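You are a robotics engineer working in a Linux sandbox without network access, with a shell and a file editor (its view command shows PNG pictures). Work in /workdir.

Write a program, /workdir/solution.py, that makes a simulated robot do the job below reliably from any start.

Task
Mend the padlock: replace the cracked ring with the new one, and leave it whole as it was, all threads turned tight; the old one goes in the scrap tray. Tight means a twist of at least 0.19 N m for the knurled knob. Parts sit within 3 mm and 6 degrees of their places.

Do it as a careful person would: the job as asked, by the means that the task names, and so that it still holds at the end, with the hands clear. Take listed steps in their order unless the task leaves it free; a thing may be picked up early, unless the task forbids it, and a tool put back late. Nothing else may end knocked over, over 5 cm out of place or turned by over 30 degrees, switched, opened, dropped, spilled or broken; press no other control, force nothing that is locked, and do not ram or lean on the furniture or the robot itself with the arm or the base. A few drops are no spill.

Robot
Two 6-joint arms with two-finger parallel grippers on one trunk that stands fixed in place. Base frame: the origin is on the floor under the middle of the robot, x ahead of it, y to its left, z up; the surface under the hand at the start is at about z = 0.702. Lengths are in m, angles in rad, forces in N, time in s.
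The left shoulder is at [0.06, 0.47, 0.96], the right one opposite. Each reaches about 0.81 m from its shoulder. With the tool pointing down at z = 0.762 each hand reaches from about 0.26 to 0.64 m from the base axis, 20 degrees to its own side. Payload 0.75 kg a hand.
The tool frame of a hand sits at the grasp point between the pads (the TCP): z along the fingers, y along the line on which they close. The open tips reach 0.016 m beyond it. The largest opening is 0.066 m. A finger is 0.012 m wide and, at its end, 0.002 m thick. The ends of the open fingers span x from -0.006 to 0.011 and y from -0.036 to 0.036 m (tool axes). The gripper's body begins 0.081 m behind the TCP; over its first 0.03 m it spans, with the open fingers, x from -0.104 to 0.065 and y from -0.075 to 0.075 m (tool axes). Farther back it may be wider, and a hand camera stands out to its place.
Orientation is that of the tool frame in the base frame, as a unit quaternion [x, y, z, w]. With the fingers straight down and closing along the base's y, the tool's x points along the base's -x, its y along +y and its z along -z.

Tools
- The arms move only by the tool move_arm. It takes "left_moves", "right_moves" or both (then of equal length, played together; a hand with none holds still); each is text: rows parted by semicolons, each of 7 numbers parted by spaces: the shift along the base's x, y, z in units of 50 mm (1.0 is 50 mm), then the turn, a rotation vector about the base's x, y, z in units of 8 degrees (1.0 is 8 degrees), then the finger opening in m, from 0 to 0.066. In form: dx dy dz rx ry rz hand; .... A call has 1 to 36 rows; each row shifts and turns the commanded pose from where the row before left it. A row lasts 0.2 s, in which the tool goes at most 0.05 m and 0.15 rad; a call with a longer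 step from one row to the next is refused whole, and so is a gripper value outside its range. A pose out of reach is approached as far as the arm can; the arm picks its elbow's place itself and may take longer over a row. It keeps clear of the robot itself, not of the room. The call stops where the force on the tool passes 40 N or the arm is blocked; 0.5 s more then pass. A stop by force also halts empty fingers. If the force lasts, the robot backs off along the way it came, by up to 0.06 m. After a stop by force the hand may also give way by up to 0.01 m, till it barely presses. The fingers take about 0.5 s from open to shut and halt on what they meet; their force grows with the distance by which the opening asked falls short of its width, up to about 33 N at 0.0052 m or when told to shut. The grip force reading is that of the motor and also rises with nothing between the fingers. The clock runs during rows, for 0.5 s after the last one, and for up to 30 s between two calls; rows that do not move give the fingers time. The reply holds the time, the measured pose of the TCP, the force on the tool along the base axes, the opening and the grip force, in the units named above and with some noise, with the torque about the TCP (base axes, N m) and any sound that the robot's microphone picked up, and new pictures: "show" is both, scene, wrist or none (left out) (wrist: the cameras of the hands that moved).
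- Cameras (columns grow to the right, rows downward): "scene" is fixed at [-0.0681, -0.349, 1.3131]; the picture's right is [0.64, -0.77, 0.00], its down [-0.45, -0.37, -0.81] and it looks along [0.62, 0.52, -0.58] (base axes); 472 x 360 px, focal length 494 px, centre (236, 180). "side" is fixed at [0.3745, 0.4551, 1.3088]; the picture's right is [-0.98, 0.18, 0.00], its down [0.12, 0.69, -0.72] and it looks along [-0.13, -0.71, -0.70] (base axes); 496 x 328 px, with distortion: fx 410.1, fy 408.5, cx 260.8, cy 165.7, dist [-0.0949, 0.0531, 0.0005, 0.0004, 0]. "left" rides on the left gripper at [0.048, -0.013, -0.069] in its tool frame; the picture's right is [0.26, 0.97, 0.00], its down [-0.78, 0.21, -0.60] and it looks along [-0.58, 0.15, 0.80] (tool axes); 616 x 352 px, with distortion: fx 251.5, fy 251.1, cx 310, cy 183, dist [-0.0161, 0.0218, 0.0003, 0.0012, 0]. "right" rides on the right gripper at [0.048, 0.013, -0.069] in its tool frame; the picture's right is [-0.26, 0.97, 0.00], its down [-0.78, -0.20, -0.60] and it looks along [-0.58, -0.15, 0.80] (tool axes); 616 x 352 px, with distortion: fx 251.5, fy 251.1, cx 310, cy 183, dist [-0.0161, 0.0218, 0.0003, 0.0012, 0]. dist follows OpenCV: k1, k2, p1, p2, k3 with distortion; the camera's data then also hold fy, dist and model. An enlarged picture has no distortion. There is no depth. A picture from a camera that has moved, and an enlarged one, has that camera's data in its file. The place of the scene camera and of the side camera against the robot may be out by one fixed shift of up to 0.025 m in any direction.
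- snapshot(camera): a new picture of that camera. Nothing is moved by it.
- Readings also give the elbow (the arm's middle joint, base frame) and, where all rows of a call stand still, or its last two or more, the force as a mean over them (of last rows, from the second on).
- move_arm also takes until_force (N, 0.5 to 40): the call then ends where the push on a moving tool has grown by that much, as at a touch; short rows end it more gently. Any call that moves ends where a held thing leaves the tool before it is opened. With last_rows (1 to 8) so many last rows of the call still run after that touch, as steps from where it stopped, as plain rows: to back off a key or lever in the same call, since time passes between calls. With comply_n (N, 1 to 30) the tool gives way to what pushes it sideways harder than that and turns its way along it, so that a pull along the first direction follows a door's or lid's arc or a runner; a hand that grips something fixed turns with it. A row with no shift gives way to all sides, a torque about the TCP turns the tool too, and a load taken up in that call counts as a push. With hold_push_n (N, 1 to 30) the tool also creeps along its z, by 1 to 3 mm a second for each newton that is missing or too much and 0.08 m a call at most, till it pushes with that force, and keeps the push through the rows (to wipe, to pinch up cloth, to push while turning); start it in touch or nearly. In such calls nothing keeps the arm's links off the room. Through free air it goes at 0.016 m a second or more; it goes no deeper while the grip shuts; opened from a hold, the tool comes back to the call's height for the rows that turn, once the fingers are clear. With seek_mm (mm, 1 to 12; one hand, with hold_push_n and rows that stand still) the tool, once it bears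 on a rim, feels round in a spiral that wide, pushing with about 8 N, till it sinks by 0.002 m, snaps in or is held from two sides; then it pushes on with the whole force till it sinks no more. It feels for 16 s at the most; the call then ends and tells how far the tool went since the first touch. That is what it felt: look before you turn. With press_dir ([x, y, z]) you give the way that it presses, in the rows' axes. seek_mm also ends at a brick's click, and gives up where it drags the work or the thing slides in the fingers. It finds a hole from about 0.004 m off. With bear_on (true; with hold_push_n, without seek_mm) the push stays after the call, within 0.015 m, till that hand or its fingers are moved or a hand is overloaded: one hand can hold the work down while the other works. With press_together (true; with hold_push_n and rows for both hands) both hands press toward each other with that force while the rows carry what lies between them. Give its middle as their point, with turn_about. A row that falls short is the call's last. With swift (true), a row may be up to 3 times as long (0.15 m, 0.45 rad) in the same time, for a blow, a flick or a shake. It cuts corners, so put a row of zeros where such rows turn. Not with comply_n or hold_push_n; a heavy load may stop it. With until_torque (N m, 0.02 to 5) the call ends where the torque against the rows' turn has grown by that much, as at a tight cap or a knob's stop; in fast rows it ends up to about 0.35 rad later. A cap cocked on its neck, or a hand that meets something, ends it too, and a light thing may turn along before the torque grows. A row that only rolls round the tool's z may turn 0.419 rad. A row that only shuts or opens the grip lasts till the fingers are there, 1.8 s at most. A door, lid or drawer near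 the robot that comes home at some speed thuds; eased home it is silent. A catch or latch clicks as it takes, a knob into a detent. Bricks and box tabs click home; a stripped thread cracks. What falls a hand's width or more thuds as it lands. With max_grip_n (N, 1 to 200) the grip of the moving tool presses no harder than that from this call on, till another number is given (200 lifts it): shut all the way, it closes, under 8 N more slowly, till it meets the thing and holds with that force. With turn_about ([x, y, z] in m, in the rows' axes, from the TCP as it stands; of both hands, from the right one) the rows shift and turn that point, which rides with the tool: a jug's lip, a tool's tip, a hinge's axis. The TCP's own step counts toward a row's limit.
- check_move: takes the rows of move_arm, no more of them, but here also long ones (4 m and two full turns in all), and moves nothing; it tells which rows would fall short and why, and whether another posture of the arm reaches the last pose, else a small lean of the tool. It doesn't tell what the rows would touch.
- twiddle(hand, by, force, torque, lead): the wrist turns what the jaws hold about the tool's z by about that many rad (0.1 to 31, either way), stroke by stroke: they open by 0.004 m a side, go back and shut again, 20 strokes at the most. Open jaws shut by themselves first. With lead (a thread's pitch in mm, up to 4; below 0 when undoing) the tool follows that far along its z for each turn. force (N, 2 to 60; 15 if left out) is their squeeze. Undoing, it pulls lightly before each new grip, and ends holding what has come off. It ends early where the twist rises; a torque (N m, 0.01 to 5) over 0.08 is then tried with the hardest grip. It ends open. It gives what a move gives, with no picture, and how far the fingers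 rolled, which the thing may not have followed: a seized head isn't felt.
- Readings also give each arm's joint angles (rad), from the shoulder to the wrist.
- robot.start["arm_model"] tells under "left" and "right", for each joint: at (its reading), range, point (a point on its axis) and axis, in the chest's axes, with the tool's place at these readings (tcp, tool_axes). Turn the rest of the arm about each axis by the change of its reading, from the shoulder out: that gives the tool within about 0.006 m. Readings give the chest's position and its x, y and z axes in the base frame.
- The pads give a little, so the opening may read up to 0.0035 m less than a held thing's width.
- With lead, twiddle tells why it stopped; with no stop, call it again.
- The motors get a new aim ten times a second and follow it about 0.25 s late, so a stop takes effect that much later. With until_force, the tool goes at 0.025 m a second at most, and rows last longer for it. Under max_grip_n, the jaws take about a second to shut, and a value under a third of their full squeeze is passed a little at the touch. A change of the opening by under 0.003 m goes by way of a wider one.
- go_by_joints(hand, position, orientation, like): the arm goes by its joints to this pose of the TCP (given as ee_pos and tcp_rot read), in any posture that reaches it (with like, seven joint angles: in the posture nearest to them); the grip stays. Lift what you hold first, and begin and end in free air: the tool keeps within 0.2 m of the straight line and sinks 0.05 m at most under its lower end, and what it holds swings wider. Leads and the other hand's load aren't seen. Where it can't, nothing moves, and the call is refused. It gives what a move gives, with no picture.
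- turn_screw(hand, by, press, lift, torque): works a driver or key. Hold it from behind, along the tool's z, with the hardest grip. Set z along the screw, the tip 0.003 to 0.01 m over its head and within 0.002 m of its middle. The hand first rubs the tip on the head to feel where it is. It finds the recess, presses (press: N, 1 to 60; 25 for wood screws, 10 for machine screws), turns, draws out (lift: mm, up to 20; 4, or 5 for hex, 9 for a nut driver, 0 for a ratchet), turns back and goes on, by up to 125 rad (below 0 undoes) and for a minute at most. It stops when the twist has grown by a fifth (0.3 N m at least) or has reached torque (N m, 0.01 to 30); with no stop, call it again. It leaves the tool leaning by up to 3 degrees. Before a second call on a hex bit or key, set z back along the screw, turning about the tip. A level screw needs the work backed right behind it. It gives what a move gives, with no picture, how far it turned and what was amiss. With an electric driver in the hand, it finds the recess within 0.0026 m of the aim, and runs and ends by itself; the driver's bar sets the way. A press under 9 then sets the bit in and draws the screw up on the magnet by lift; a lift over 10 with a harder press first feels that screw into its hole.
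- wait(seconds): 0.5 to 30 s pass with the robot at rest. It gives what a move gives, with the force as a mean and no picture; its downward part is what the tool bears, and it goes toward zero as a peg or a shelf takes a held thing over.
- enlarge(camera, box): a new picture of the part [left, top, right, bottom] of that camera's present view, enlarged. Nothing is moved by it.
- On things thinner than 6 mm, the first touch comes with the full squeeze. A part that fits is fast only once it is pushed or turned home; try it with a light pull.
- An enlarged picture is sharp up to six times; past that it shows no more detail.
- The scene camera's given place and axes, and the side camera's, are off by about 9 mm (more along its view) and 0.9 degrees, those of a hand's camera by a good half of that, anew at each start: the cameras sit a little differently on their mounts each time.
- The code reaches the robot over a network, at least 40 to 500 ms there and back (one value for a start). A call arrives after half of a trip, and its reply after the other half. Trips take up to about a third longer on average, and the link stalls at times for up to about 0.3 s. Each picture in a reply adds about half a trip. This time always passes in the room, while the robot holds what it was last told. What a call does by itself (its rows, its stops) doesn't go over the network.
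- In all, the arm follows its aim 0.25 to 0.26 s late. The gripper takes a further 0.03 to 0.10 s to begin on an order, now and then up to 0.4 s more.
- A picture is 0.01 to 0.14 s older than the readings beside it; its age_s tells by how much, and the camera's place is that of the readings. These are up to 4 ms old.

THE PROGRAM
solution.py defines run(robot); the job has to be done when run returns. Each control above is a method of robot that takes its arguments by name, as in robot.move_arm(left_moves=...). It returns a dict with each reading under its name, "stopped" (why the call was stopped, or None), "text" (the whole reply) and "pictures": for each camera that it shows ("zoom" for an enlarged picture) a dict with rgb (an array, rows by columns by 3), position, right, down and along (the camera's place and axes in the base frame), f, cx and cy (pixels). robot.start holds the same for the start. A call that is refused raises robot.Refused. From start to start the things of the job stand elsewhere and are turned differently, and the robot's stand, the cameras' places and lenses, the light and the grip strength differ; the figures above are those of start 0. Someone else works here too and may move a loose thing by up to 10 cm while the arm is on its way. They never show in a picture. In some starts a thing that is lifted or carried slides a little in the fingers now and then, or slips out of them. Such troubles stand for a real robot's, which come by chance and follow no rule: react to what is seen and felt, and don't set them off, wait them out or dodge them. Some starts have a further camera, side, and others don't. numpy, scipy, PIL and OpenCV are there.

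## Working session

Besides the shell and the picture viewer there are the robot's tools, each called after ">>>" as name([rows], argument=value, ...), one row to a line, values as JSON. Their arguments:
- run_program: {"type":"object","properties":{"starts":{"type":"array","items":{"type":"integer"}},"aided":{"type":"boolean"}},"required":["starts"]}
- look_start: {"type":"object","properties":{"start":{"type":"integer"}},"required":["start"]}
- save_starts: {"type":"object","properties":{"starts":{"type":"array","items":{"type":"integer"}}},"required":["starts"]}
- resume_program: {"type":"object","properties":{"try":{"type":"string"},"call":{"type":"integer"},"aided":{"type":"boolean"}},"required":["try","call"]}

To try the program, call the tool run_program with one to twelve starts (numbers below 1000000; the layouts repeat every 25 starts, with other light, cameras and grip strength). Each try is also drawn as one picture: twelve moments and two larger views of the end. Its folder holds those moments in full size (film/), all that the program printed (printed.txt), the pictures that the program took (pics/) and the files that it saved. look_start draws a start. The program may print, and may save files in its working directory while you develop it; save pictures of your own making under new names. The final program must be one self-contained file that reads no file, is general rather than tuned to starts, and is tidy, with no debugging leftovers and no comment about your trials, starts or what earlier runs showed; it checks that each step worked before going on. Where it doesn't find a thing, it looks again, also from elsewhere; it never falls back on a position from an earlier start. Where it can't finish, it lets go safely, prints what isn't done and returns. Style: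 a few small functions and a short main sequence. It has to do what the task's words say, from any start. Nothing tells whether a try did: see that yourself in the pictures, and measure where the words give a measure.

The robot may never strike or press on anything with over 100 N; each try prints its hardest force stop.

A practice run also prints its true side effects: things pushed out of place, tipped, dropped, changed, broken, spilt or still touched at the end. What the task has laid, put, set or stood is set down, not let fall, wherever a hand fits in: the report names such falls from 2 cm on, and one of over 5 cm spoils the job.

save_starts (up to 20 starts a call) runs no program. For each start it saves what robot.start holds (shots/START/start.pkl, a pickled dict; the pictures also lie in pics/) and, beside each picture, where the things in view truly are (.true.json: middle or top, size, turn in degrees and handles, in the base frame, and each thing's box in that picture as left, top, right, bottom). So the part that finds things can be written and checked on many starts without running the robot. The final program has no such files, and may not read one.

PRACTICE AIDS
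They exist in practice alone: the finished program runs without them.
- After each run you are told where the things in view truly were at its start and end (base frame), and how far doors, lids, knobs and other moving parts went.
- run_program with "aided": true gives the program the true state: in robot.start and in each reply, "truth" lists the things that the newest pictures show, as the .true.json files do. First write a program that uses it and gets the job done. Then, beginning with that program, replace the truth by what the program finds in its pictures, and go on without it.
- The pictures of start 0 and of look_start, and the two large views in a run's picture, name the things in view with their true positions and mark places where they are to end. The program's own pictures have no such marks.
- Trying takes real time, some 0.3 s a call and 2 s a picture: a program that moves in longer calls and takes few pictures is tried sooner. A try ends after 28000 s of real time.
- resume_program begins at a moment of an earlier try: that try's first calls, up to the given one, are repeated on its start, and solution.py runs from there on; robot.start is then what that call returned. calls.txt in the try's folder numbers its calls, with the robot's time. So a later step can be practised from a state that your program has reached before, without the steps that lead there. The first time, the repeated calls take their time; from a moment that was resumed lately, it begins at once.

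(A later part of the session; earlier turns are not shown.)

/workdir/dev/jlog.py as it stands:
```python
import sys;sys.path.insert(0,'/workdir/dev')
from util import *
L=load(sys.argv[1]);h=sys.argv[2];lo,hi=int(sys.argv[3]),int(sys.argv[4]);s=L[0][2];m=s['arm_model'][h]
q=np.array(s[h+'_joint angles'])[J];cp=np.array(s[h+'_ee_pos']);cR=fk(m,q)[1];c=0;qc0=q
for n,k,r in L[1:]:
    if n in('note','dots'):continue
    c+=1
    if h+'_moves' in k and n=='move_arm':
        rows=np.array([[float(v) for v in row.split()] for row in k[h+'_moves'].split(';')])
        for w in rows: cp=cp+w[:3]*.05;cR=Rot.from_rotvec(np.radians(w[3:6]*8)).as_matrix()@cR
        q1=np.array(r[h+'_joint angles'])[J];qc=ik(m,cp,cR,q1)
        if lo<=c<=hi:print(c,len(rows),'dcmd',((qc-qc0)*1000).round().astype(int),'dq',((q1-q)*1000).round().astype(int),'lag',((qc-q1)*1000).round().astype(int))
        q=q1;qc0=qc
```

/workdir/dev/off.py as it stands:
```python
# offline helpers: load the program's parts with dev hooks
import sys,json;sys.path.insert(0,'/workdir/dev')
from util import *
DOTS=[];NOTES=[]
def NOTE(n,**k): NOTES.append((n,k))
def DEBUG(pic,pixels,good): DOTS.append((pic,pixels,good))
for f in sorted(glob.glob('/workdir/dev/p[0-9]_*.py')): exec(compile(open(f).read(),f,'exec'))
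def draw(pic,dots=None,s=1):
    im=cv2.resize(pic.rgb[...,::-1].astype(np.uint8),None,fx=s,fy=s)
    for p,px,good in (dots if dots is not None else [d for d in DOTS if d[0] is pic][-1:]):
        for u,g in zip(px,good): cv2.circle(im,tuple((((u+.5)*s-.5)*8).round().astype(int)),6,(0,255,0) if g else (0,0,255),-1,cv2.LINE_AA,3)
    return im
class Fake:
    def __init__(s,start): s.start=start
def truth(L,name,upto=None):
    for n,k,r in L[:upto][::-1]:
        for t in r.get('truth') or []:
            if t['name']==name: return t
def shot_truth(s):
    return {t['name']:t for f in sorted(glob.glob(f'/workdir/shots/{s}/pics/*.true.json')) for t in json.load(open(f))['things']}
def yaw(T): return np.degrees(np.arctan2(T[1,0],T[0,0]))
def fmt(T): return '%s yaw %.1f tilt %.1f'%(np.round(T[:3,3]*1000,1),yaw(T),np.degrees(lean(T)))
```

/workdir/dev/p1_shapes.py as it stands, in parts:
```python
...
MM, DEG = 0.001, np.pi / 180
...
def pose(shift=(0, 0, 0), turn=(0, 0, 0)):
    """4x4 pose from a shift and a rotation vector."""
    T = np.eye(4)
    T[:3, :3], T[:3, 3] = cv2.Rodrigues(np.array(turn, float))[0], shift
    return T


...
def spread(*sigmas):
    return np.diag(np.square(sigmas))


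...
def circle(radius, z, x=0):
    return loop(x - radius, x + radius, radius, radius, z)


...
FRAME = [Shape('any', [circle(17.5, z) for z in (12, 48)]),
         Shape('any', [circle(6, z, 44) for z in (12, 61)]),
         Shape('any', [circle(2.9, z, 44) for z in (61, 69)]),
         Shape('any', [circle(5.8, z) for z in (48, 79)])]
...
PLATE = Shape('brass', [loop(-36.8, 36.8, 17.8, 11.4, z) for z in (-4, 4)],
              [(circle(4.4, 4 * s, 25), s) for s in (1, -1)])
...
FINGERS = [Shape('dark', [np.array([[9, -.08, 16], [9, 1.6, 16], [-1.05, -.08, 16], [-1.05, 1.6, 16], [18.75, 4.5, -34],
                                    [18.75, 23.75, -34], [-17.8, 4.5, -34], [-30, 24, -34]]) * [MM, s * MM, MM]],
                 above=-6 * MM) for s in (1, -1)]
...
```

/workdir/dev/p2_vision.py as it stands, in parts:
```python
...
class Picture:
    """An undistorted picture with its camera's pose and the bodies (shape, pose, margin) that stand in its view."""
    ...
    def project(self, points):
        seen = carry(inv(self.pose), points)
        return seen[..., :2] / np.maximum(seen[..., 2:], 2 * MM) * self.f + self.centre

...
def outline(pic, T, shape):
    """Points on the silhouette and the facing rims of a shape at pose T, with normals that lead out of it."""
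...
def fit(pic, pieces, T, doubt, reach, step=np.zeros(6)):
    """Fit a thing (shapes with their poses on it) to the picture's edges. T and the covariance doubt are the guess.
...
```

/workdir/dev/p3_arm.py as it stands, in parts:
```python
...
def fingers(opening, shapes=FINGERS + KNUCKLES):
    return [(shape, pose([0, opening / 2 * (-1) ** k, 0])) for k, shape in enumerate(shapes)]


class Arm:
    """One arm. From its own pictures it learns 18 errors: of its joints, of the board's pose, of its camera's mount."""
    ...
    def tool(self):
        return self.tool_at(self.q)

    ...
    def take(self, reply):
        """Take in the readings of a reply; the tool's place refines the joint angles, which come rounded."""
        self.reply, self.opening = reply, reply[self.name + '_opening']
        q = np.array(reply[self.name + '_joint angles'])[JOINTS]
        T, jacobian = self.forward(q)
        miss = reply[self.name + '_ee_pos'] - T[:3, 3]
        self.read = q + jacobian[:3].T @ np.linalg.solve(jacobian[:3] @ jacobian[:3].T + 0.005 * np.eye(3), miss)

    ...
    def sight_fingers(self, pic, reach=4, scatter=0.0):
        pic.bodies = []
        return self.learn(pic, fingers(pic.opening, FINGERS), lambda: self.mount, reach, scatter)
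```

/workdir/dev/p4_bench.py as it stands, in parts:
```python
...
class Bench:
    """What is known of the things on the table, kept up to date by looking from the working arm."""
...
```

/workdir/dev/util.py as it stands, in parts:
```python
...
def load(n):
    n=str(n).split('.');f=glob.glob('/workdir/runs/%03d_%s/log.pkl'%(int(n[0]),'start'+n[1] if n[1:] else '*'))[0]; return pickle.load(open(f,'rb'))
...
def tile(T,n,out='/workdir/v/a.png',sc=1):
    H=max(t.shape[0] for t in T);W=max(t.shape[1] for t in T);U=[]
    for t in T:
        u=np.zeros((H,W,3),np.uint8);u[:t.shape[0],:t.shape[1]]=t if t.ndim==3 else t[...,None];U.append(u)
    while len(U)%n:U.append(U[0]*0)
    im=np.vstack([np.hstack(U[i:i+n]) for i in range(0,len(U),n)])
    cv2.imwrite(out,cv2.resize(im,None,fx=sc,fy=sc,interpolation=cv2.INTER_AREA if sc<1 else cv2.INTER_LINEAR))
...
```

```bash
cd /workdir && python3 dev/log.py 7.7 79 200 -m -t | grep -v trim | cut -c1-220; python3 dev/log.py 7.3 -t | grep -E "pulled|rolled|back"|cut -c1-150; python3 dev/show.py 7.7 9,10,19,53,54,55,81,82,83
```

```text
79 move_arm 117.6 l [0.4262, 0.1492, 0.8051] F [0.7, 0.1, 1.7] M [-0.15, -0.04, -0.03] g 0.0253 32.2 j3 1.45 j6 2.62  
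79   # rolled miss=[-0.2  0.2 -0.2][-0.9 -0.3  0. ] lag=[ 1.5  6.1 11.1  1.6 -4.2 13.8]
80 move_arm 118.7 l [0.4252, 0.1503, 0.8049] F [4.3, -4.1, -3.8] M [0.03, -0.01, 0.0] g 0.0253 33.0 j3 1.46 j6 2.62  
80   # follow miss=[ 0.8 -0.9  5. ][-0.3 -0.3 -0.1] err=[  0.2 -10.1  -0.4   0.5   2.5  -1.4] sag=[ -0.4 -19.8 -12.7   0.2   1.9   1.1]
81      T new [0.302, 0.099, 0.708] 142.0/0 | plate [0.444, 0.15, 0.777] -89.0/0 | knob [0.425, 0.15, 0.799] -176.0/0 | cracked [0.425, 0.15, 0.766] -89.0/0 | frame [0.444, 0.15, 0.751] -89.0/0
81   # learn step=[-0.1 -0.4  0.2][-0.1  0.  -0. ] share=0.9724
82      T new [0.302, 0.099, 0.708] 142.0/0 | plate [0.444, 0.15, 0.777] -89.0/0 | knob [0.425, 0.15, 0.799] -176.0/0 | cracked [0.425, 0.15, 0.766] -89.0/0 | frame [0.444, 0.15, 0.751] -89.0/0
83      T new [0.302, 0.099, 0.708] 142.0/0 | plate [0.444, 0.15, 0.777] -89.0/0 | knob [0.425, 0.15, 0.799] -176.0/0 | cracked [0.425, 0.15, 0.766] -89.0/0 | frame [0.444, 0.15, 0.751] -89.0/0
83   # pulled dz=-0.0003766
84 move_arm 120.7 l [0.4253, 0.1501, 0.8049] F [-0.4, -0.1, -3.2] M [0.07, 0.02, 0.05] g 0.0253 32.8 j3 1.46 j6 2.62  
84   # follow miss=[ 0.7 -1.   0.2][-0.3 -0.2  0. ] err=[ 0.  -0.6  0.3  1.9 -5.9 -0.9] sag=[ -0.4 -19.8 -12.7   0.2   1.9   1.1]
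85 move_arm 121.8 l [0.4257, 0.1498, 0.8051] F [-0.23, 0.18, -1.47] M [0.02, 0.03, 0.01] g 0.0361 0.0 j3 1.46 j6 2.62  
86 move_arm 125.1 l [0.4262, 0.1493, 0.8055] F [-0.2, 0.4, -1.4] M [-0.01, -0.01, 0.0] g 0.0361 0.0 j3 1.46 j6 -2.58  
86   # back miss=[-0.3 -0.2 -0.4][ 0.1 -0.1 -0. ] lag=[ -1.6  -7.9   6.8   0.4  -4.  -12.7]
87      T new [0.302, 0.099, 0.708] 142.0/0 | plate [0.444, 0.15, 0.777] -89.0/0 | knob [0.425, 0.15, 0.799] -176.0/0 | cracked [0.425, 0.149, 0.766] -89.0/0 | frame [0.444, 0.15, 0.751] -89.0/0
87   # learn step=[ 0.7  0.8 -0. ][ 0.1 -0.1  0. ] share=0.5833
88 move_arm 126.5 l [0.426, 0.1492, 0.8056] F [0.45, -0.74, -0.43] M [0.0, 0.06, 0.04] g 0.0253 33.0 j3 1.46 j6 -2.58  
89 move_arm 129.8 l [0.4259, 0.149, 0.8061] F [-0.1, -0.3, 0.3] M [0.01, 0.03, 0.01] g 0.0253 32.8 j3 1.46 j6 2.60  
89   # rolled miss=[ 0.   0.1 -0. ][ 0.1 -0.   0. ] lag=[-2.6 -6.2  6.1  0.  -4.4 12.3]
90 move_arm 130.9 l [0.4278, 0.1479, 0.8106] F [1.1, -0.8, -2.0] M [-0.04, -0.03, -0.04] g 0.0253 32.9 j3 1.45 j6 2.60  
90   # follow miss=[-1.9  1.2  0.5][-0.1  0.1 -0.1] err=[-0.  -7.5 12.2  1.9 -4.9 -3.5] sag=[ -0.4 -19.8 -12.7   0.2   1.9   1.1]
91      T new [0.302, 0.099, 0.708] 142.0/0 | plate [0.445, 0.15, 0.777] -89.0/0 | knob [0.427, 0.148, 0.804] 121.0/0 | cracked [0.425, 0.149, 0.766] -89.0/0 | frame [0.444, 0.15, 0.751] -89.0/0
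91   # learn step=[ 0.2  0.1 -0.2][-0.  0. -0.] share=0.956
92      T new [0.302, 0.099, 0.708] 142.0/0 | plate [0.445, 0.15, 0.777] -89.0/0 | knob [0.427, 0.148, 0.804] 121.0/0 | cracked [0.425, 0.149, 0.766] -89.0/0 | frame [0.444, 0.15, 0.751] -89.0/0
93      T new [0.302, 0.099, 0.708] 142.0/0 | plate [0.445, 0.15, 0.777] -89.0/0 | knob [0.427, 0.148, 0.804] 121.0/0 | cracked [0.425, 0.149, 0.766] -89.0/0 | frame [0.444, 0.15, 0.751] -89.0/0
93   # pulled dz=0.00465
94 move_arm 133.3 l [0.428, 0.1481, 0.8359] F [-0.4, -1.1, -1.5] M [-0.01, -0.04, 0.02] g 0.0253 32.6 j3 1.43 j6 2.60  
94   # follow miss=[-1.8  1.2  0. ][-0.1  0.1 -0. ] err=[-0.1 -6.2 11.1  1.9 -4.4 -1.2] sag=[ -0.4 -23.5  -6.    0.2   1.5   1.1]
95      T new [0.302, 0.099, 0.708] 142.0/0 | plate [0.445, 0.15, 0.777] -89.0/0 | knob [0.427, 0.149, 0.829] 121.0/0 | cracked [0.425, 0.149, 0.766] -89.0/0 | frame [0.444, 0.15, 0.751] -89.0/0
95   # learn step=[ 0.3 -0.2  0.1][-0.  -0.1  0. ] share=0.9538
96      T new [0.302, 0.099, 0.708] 142.0/0 | plate [0.445, 0.15, 0.777] -89.0/0 | knob [0.427, 0.149, 0.83] 121.0/0 | cracked [0.425, 0.149, 0.766] -89.0/0 | frame [0.444, 0.15, 0.751] -89.0/0
97 move_arm 138.6 l [0.4234, 0.152, 0.8398] F [2.2, -1.7, -2.5] M [0.02, 0.01, 0.02] g 0.0253 33.2 j3 1.45 j6 0.70  
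97   # follow miss=[ 3.2 -2.5  0.6][-0.4 -0.5 -0. ] err=[ -0.4   4.3 -10.2  -0.2  -5.8  -0.7] sag=[ -0.4 -21.   -6.    0.2   1.4   1. ]
98      T new [0.302, 0.099, 0.708] 142.0/0 | plate [0.445, 0.15, 0.777] -89.0/0 | knob [0.423, 0.152, 0.833] 12.0/1 | cracked [0.425, 0.149, 0.766] -89.0/0 | frame [0.444, 0.15, 0.751] -89.0/0
98   # learn step=[-1.   1.  -0.1][0.2 0.1 0.2] share=0.8902
99      T new [0.302, 0.099, 0.708] 142.0/0 | plate [0.445, 0.15, 0.777] -89.0/0 | knob [0.423, 0.152, 0.833] 12.0/1 | cracked [0.425, 0.149, 0.766] -89.0/0 | frame [0.444, 0.15, 0.751] -89.0/0
100      T new [0.302, 0.099, 0.708] 142.0/0 | plate [0.445, 0.15, 0.777] -89.0/0 | knob [0.423, 0.152, 0.834] 12.0/1 | cracked [0.425, 0.149, 0.766] -89.0/0 | frame [0.444, 0.15, 0.751] -89.0/0
18   # rolled miss=[ 0.2 -0.   1.9][-0.5  1.1  0. ] lag=[-5.2 14.5  6.3 -0.8 -4.6  4.8]
20   # back miss=[-5.8 -4.2  2.6][-0.3  1.6 -0. ] lag=[  6.9  14.3   3.9   4.2   6.  -14.2]
27   # rolled miss=[0.8 1.6 1. ][-0.5 -0.1  0. ] lag=[ 0.8  9.2 -0.4 -1.3 -0.6 14.8]
29   # back miss=[1.1 0.9 1.8][-0.7 -0.2  0. ] lag=[  0.8   7.5  -0.2   0.7  -2.6 -15.2]
35   # rolled miss=[0.2 0.8 1.4][ 0.8  0.2 -0. ] lag=[-3.8 -5.9 -1.  -2.4  5.1  6.2]
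37   # back miss=[-0.2 -1.1  1.6][0.5 0.2 0. ] lag=[ -2.3  -5.3  -2.7   2.8   2.4 -18.8]
44   # rolled miss=[ 0.4  1.2 -1.1][-0.4  0.   0. ] lag=[ 2.4  7.6  5.3 -2.3 -4.3 10.7]
46   # back miss=[0.2 0.8 0.2][-0.5  0.1 -0. ] lag=[  2.2   6.1   3.3   0.6  -0.6 -12.3]
51   # rolled miss=[0.7 0.9 0.8][-0.6  0.   0. ] lag=[ 1.4  5.9  5.6 -2.8  2.  14.1]
55   # pulled dz=0.0004638
58   # back miss=[-1.1  2.  -0.2][0.1 0.1 0. ] lag=[ 3.9  7.6  1.3  1.4 -1.3 -9.8]
64   # rolled miss=[0.4 0.7 0.2][-0.5 -0.1  0. ] lag=[ 1.7  8.3  2.3 -0.7  3.3 10.2]
68   # pulled dz=0.0001368
71   # back miss=[-3.5  1.5 -4.2][0.6 0.4 0. ] lag=[ -0.1  -5.9   0.5   1.1   1.1 -14.2]
79   # rolled miss=[ 0.9 -0.6  5.1][-0.1 -0.2 -0. ] lag=[ 4.4  9.8  7.8  0.7 -2.6 13.2]
83   # pulled dz=0.003384
86   # back miss=[ 0.4 -1.  -1.1][-0.1 -0.   0. ] lag=[ 1.8 -8.9  6.1  1.8 -4.6 -8.7]
92   # rolled miss=[ 0.7  0.5 -0.9][ 0.3 -0.1  0. ] lag=[ 2.3 -7.2  6.9 -0.1  2.1 14.3]
96   # pulled dz=0.003975
```

View /workdir/v/a.png

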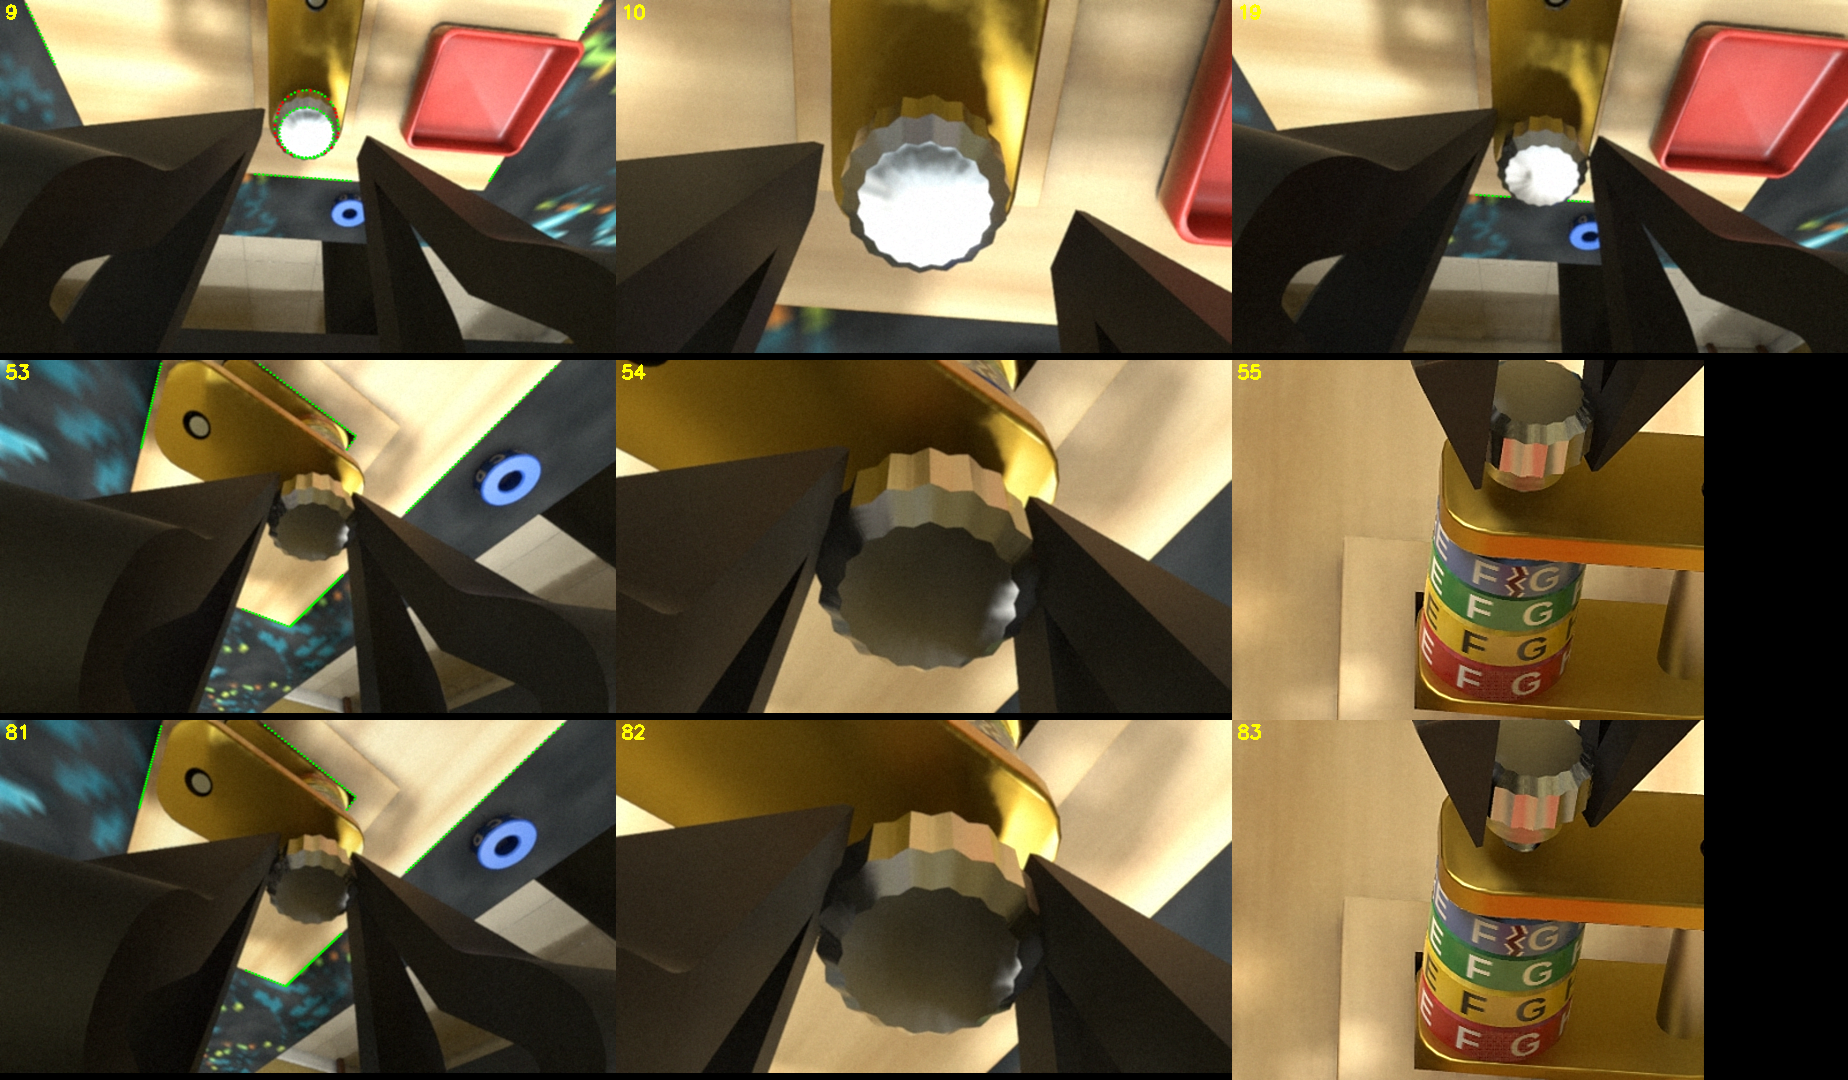

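```bash
cd /workdir && python3 dev/show.py 7.7 91,93,95,96,98,99,100 -n; python3 dev/log.py 7.3 8 24 -m -t | cut -c1-200;  python3 dev/jlog.py 7.7 left 1 20
```

```text
8 move_arm 21.6 l [0.4284, 0.1003, 0.8276] F [-2.6, 2.0, -0.3] M [-0.01, -0.03, 0.0] g 0.036 0.1 j3 1.19 j6 -2.60  
8   # follow miss=[-1.   0.9  0.1][-0.2 -0.1  0.2] err=[-0.4 -7.4 13.7  1.8 -9.7  1.9] sag=[  0.6 -23.9  -0.5   0.3  -1.1   0.3]
9      T new [0.494, 0.215, 0.718] 10.0/0 | plate [0.444, 0.1, 0.777] -90.0/0 | knob [0.425, 0.1, 0.792] -90.0/0 | cracked [0.425, 0.1, 0.766] -90.0/0 | frame [0.444, 0.1, 0.751] -90.0/0
9   # learn step=[ 1.5 -0.5  0.4][-0.1 -0.2  0.1] share=0.939
9   # measure thing=knob step=[-0.2 -0.4  0.1][-0.  -0.1 -0. ] share=0.7708 T=[-0.2 -0.4 80.1] yaw -0.0 tilt 0.1
10      T new [0.494, 0.215, 0.718] 10.0/0 | plate [0.444, 0.1, 0.777] -90.0/0 | knob [0.425, 0.1, 0.792] -90.0/0 | cracked [0.425, 0.1, 0.766] -90.0/0 | frame [0.444, 0.1, 0.751] -90.0/0
10   # trim miss=[-0.1  0.2  0.5][-0.3 -0.2  0. ]
11 move_arm 23.7 l [0.4249, 0.1017, 0.7965] F [-1.0, -0.4, 4.7] M [0.0, 0.04, 0.0] g 0.036 0.0 j3 1.24 j6 -2.60  
11   # follow miss=[ 3.1 -1.3  1.6][-0.2 -0.2  0.1] err=[ -2.6   4.1 -14.    0.2   4.4  -1. ] sag=[  0.6 -21.4  -8.9   0.3  -0.7   0.3]
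11   # trim miss=[ 3.1 -1.3  1.6][-0.2 -0.2  0. ]
12 move_arm 24.8 l [0.4253, 0.1011, 0.7965] F [-4.8, 3.6, 5.9] M [-0.09, 0.06, 0.02] g 0.036 0.1 j3 1.24 j6 -2.60  
12   # trim miss=[ 2.7 -0.7  1.6][-0.2  0.1  0.2]
13 move_arm 25.9 l [0.427, 0.0997, 0.7966] F [-3.1, 1.3, 10.7] M [0.09, 0.15, -0.03] g 0.036 0.1 j3 1.24 j6 -2.60  
13   # trim miss=[1.  0.6 1.5][0.1 0.7 0.3]
14 move_arm 27.1 l [0.4277, 0.0994, 0.7964] F [-2.4, 1.1, 9.1] M [0.02, 0.13, -0.06] g 0.036 0.0 j3 1.24 j6 -2.58  
14   # trim miss=[0.3 0.9 1.7][ 0.1  1.1 -0.1]
15 move_arm 28.2 l [0.4277, 0.0994, 0.7964] F [-0.8, -0.1, 7.9] M [-0.03, 0.11, -0.09] g 0.036 0.1 j3 1.24 j6 -2.58  
16      T new [0.494, 0.215, 0.718] 10.0/0 | plate [0.445, 0.099, 0.777] -90.0/0 | knob [0.426, 0.099, 0.792] -90.0/0 | cracked [0.426, 0.099, 0.766] -90.0/0 | frame [0.445, 0.099, 0.751] -90.0/0
16   # learn step=[ 0.1  0.2 -0.2][ 0.  0. -0.] share=0.8485
17 move_arm 29.6 l [0.4278, 0.0998, 0.7967] F [-1.13, 0.06, 4.46] M [-0.15, 0.05, -0.05] g 0.0252 32.8 j3 1.24 j6 -2.58  
18 move_arm 33.0 l [0.428, 0.1005, 0.7971] F [-1.9, 1.3, 8.9] M [0.08, 0.09, -0.04] g 0.0252 33.2 j3 1.24 j6 2.62  
18   # rolled miss=[ 0.2 -0.   1.9][-0.5  1.1  0. ] lag=[-5.2 14.5  6.3 -0.8 -4.6  4.8]
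19 move_arm 34.1 l [0.4295, 0.1006, 0.7967] F [-0.25, 0.58, 6.64] M [0.05, 0.12, -0.02] g 0.0365 0.4 j3 1.24 j6 2.62  
20 move_arm 37.4 l [0.4339, 0.1046, 0.7964] F [0.1, 0.7, 4.6] M [-0.08, -0.02, 0.05] g 0.0362 0.8 j3 1.24 j6 -2.57  
20   # back miss=[-5.8 -4.2  2.6][-0.3  1.6 -0. ] lag=[  6.9  14.3   3.9   4.2   6.  -14.2]
21 move_arm 38.5 l [0.4281, 0.0988, 0.7981] F [-3.4, 2.0, 0.3] M [0.01, -0.03, -0.03] g 0.0362 0.1 j3 1.22 j6 -2.57  
21   # follow miss=[-0.   1.8  0.8][-0.1  0.1  0.3] err=[-3.3 -5.2  7.2  2.6 -1.1  1. ] sag=[ -0.4 -24.5  -4.5   0.5  -0.8   0.5]
21   # trim miss=[0.  1.8 0.8][-0.1  0.1 -0. ]
22 move_arm 39.6 l [0.4288, 0.1005, 0.7986] F [-0.9, 1.6, 0.3] M [-0.06, -0.05, 0.01] g 0.0362 0.1 j3 1.22 j6 -2.58  
22   # trim miss=[-0.6  0.1  0.4][-0.6  0.3  0.4]
23 move_arm 40.7 l [0.4287, 0.1005, 0.7985] F [-1.0, 1.4, 0.3] M [-0.04, 0.0, -0.02] g 0.0362 0.0 j3 1.22 j6 -2.58  
23   # trim miss=[-0.5  0.1  0.5][-0.7  0.3  0.4]
24 move_arm 41.8 l [0.4285, 0.1005, 0.7985] F [0.0, 1.2, 0.2] M [-0.03, -0.03, 0.0] g 0.0362 0.1 j3 1.22 j6 -2.58  
24   # trim miss=[-0.3  0.1  0.5][-0.7  0.3  0.5]
4 15 dcmd [-129  244 -125   34 -148 1309] dq [ 164  485 -267  -24 -238 1354] lag [-293 -241  142   58   90  -45]
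6 29 dcmd [  -35   -89   109  -100   -55 -2976] dq [  -59   -70   121     1   -47 -3025] lag [-269 -261  130  -43   82    4]
8 16 dcmd [   93   207  -101    49  -146 -1500] dq [   66   246  -246   -15   -12 -1497] lag [-242 -300  275   21  -53    1]
11 2 dcmd [ 0  0  0 -9  8  1] dq [ 2  2 -4 -6 11 -2] lag [-244 -302  278   18  -56    4]
12 2 dcmd [ 0  0  0 -2  5  1] dq [ 0  0  0 -1 -4  0] lag [-244 -302  278   17  -46    5]
13 2 dcmd [ 0  0  0 -1  3  0] dq [ 0  2 -2  0  7 -2] lag [-244 -304  280   17  -51    7]
14 5 dcmd [-14  54  49  13 -97 -19] dq [ -4  52  23  14 -77  -8] lag [-254 -302  307   16  -71   -4]
15 2 dcmd [ 0  0  0 -5 -2  0] dq [0 0 0 0 0 0] lag [-254 -302  307   11  -73   -4]
16 2 dcmd [ 0  0  0 -1 -1  0] dq [0 0 2 0 0 0] lag [-254 -302  305   10  -74   -4]
17 2 dcmd [ 0  0  0 -1 -1  0] dq [ 0 -4  5 -2 -8  0] lag [-254 -298  300   11  -67   -4]
18 2 dcmd [ 0  0  0  1 -5 -1] dq [ 0  0  0 -2  0  0] lag [-254 -298  300   13  -72   -5]
20 1 dcmd [0 0 0 0 0 0] dq [ 0  0  0 -2  0 -4] lag [-254 -298  300   15  -72   -1]
```

View /workdir/v/a.png

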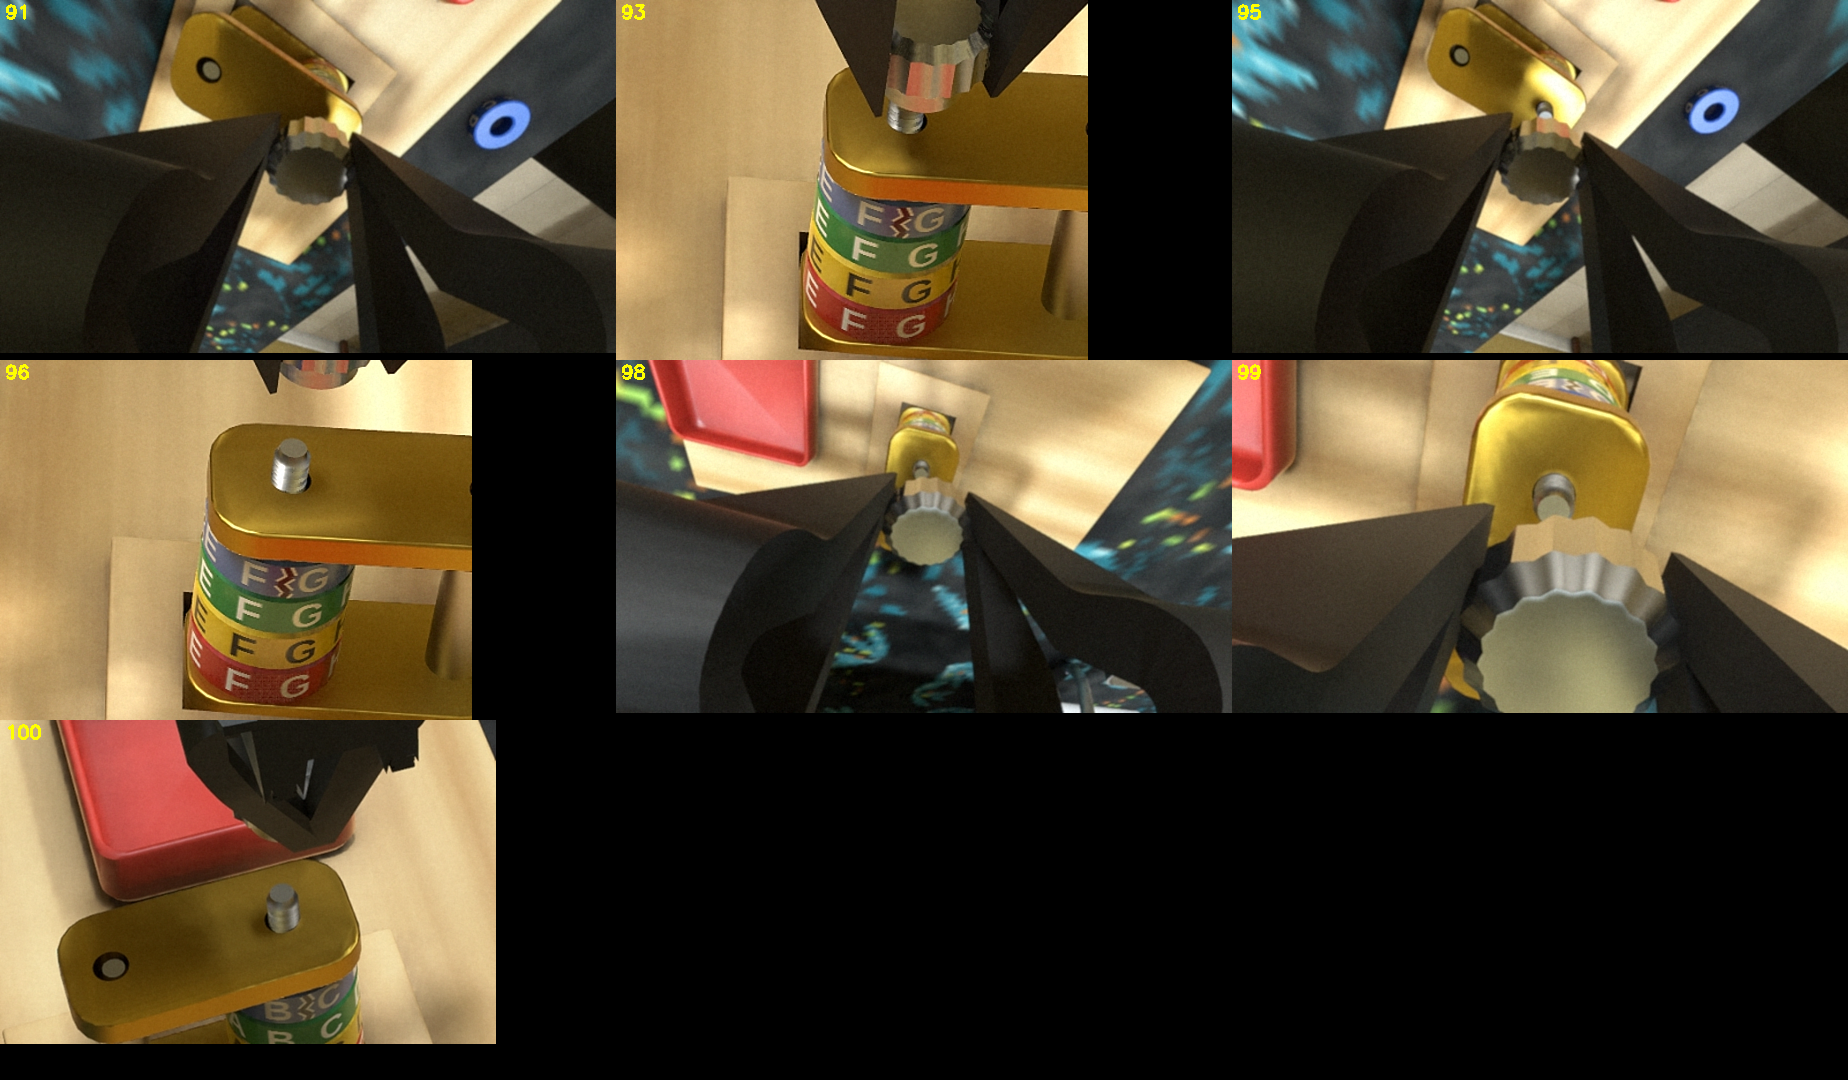

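```bash
cd /workdir && cat > b7.py <<'EOF'
exec(open('/workdir/dev/off.py').read())
for run in ('7.7','7.3','5.7','4.2'):
    L=load(run);rb=Fake(L[0][2]);arms={n:Arm(rb,n) for n in('left','right')};first=set();c=0;seen=set()
    for n,k,r in L[1:]:
        if n in('note','dots'):continue
        c+=1
        if 'time' in r and 'left_opening' in r:
            for a in arms.values():a.take(r)
        for cam,p in (r.get('pictures') or {}).items():
            nm=k.get('camera',cam)
            if nm not in arms or p['f']>300: continue
            a=arms[nm];pic=Picture(p);pic.read,pic.opening=a.read,a.opening
            if nm not in first:
                first.add(nm);a.sight_fingers(pic,16,6*MM);print(run,c,'first',a.opening,NOTES[-1][1]['step']*1000,NOTES[-1][1]['share'])
            key=round(a.opening,3)
            if key in seen: continue
            seen.add(key)
            pic.pose=a.mount;out=[]
            for s,at in fingers(a.opening,FINGERS):
                st,_,sh=fit(pic,[(s,np.eye(4))],at,spread(.0005,.0005,.004,1e-4,1e-4,1e-4),8);out.append((np.round(st[:3]*1000,1),round(sh,2)))
            st,_,sh=fit(pic,fingers(a.opening,FINGERS),np.eye(4),spread(.004,.004,.004,1e-4,1e-4,1e-4),8)
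            print(run,c,a.opening,out,np.round(st[:3]*1000,1),round(sh,2))
EOF
python3 b7.py
```

```text
7.7 3 first 0.066 [ 5.3984 -1.6689 -4.9011 -0.6434 -1.3388  1.8213] 0.8991596638655462
7.7 3 0.066 [(array([-0.,  0., -0.]), np.float64(0.79)), (array([-0., -0., -0.]), np.float64(0.93))] [-0. -0. -0.] 0.9
7.7 9 0.0361 [(array([-0.1, -0. , -0.1]), np.float64(0.91)), (array([-0., -0.,  0.]), np.float64(0.91))] [-0.  -0.  -0.1] 0.95
7.7 53 0.0258 [(array([-0. ,  0. , -0.2]), np.float64(0.68)), (array([ 0. , -0.2,  0.1]), np.float64(0.73))] [ 0.3 -0.3 -0.8] 0.8
7.7 67 0.0253 [(array([-0. ,  0. , -0.2]), np.float64(0.73)), (array([ 0. , -0.2,  0.1]), np.float64(0.63))] [ 0.3 -0.2 -0.9] 0.71
7.3 3 first 0.066 [ 1.7509  3.0863 -3.9931  1.2398  4.3591  4.7883] 0.8909090909090909
7.3 3 0.066 [(array([-0.,  0.,  0.]), np.float64(0.78)), (array([ 0.1, -0. , -0. ]), np.float64(0.92))] [ 0. -0. -0.] 0.89
7.3 9 0.036 [(array([ 0. ,  0.1, -0.1]), np.float64(0.9)), (array([ 0.,  0., -0.]), np.float64(0.9))] [ 0.1 -0.  -0.3] 0.95
7.3 42 0.0355 [(array([ 0. ,  0.1, -0.3]), np.float64(0.83)), (array([ 0. , -0. , -0.1]), np.float64(0.9))] [ 0.3 -0.1 -0.7] 0.92
7.3 53 0.0259 [(array([ 0. ,  0.1, -0.2]), np.float64(0.75)), (array([0. , 0. , 0.2]), np.float64(0.74))] [ 0.2 -0.  -0.5] 0.81
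7.3 81 0.0235 [(array([ 0.4,  0.7, -1.9]), np.float64(0.51)), (array([-0. , -0.2,  0.2]), np.float64(0.74))] [ 0.9 -0.4 -2.2] 0.72
7.3 94 0.0252 [(array([ 0.1,  0.1, -0.3]), np.float64(0.75)), (array([-0. , -0. ,  0.2]), np.float64(0.85))] [ 0.4 -0.1 -0.9] 0.85
5.7 3 first 0.066 [ 5.3233 -1.743  -4.648  -0.6465 -1.0367  1.0934] 0.9316239316239316
5.7 3 0.066 [(array([ 0. , -0.1, -0.2]), np.float64(0.84)), (array([ 0. ,  0. , -0.1]), np.float64(0.93))] [-0. -0.  0.] 0.92
5.7 27 0.0265 [(array([ 0. ,  0.1, -0.3]), np.float64(0.81)), (array([-0. , -0. ,  0.1]), np.float64(0.87))] [ 0.2 -0.  -0.7] 0.86
5.7 31 0.0416 [(array([ 0. ,  0.1, -0.3]), np.float64(0.91)), (array([-0. , -0. ,  0.2]), np.float64(0.91))] [ 0.2 -0.  -0.4] 0.95
5.7 34 0.0412 [(array([-0. ,  0.1, -0.2]), np.float64(0.91)), (array([-0. ,  0. ,  0.2]), np.float64(0.91))] [ 0.1  0.  -0.2] 0.95
4.2 2 first 0.066 [-1.3498  3.9683 -2.3346 -6.0055 -2.262   4.4567] 0.9134615384615384
4.2 2 0.066 [(array([ 0., -0., -0.]), np.float64(0.83)), (array([-0. ,  0. ,  0.1]), np.float64(0.91))] [0. 0. 0.] 0.91
4.2 31 0.05 [(array([ 0., -0.,  0.]), np.float64(0.9)), (array([-0. , -0. ,  0.2]), np.float64(0.9))] [ 0.1 -0.  -0. ] 0.95
4.2 33 0.035 [(array([-0., -0.,  0.]), np.float64(0.88)), (array([-0. , -0.1,  0.2]), np.float64(0.9))] [ 0.1 -0.1 -0.1] 0.95
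4.2 35 0.025 [(array([-0., -0.,  0.]), np.float64(0.9)), (array([-0. , -0.1,  0.3]), np.float64(0.89))] [ 0.2 -0.2 -0.4] 0.95
4.2 37 0.012 [(array([-0.,  0., -0.]), np.float64(0.9)), (array([-0.1, -0.3,  0.2]), np.float64(0.82))] [ 0.8 -0.5 -1.8] 0.93
```

```bash
cd /workdir && cat >> dev/off.py <<'EOF'
class Halt(BaseException): pass
class Replay:
    """plays a log back to the program; raises Halt after call `upto`"""
    Refused=RuntimeError
    def __init__(s,L,upto=None):
        s.start=L[0][2];s.calls=[e for e in L[1:] if e[0] not in('note','dots')];s.c=0;s.upto=upto or len(s.calls)
    def __getattr__(s,n):
        def g(**k):
            if s.c>=s.upto: raise Halt()
            m,kk,r=s.calls[s.c];s.c+=1
            assert m==n,(s.c,m,n)
            return r
        return g
def overlay(pic,pieces,s=2):
    im=draw(pic,[],s)
    for sh,T in pieces:
        for u in pic.project(outline(pic,T,sh)[0]): cv2.circle(im,tuple((((u+.5)*s-.5)*8).round().astype(int)),7,(0,255,0),-1,cv2.LINE_AA,3)
    return im
EOF
cat > b8.py <<'EOF'
exec(open('/workdir/dev/off.py').read())
exec(open('/workdir/dev/exp5.py').read())
B=[]
_i=Bench.__init__
def init(s,r):_i(s,r);B.append(s)
Bench.__init__=init
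T=[]
for rn,c in (('7.7',55),('7.3',55),('7.3',83),('7.7',100)):
    L=load(rn);R=Replay(L,c)
    TRUTH=lambda name:[t for n,k,r in R.calls[:R.c] for t in r.get('truth') or [] if t['name']==name][-1]
    try: run(R)
    except Halt: pass
    b=B[-1];a=b.arm
    pic=Picture(R.calls[c-1][2]['pictures']['zoom']);pic.pose=inv(a.board)@pic.pose
    pic.bodies=[]
    best=max((fit(pic,[(PLATE,np.eye(4))],b.plate.pose,spread(.01,.01,.01,.001,.001,.01),30,np.r_[x,y,0,0,0,0]) for x in np.arange(-.024,.025,.006) for y in np.arange(-.024,.025,.006)),key=lambda f:f[2])
    st=best[0];print(st,best[2],fmt(a.tool))
    pic.pose=b.plate.pose@inv(pose(st[:3],st[3:]))@inv(b.plate.pose)@pic.pose
    T.append(overlay(pic,[(PLATE,b.plate.pose),(FRAME[3],np.eye(4))]+[(s,a.tool@at) for s,at in fingers(a.opening,FINGERS)]))
tile(T,2)
EOF
python3 b8.py
```

```text
[ 0.0012 -0.0753  0.0644  0.0004 -0.0002  0.0345] 0.7457627118644068 [-0.4  0.9 93.5] yaw -71.7 tilt 179.3
[ 0.0127  0.0437 -0.012  -0.0002 -0.0001  0.001 ] 0.5987261146496815 [-0.8  1.7 92.3] yaw -73.3 tilt 179.7
[ 0.0128  0.0437 -0.0115 -0.0003 -0.0001  0.0052] 0.7643312101910829 [-0.6  0.7 92.8] yaw -72.2 tilt 179.4
[-0.0047  0.0063 -0.0087  0.0003  0.0003  0.0292] 0.8954545454545455 [ -2.4   1.8 129.5] yaw 179.8 tilt 179.5
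```

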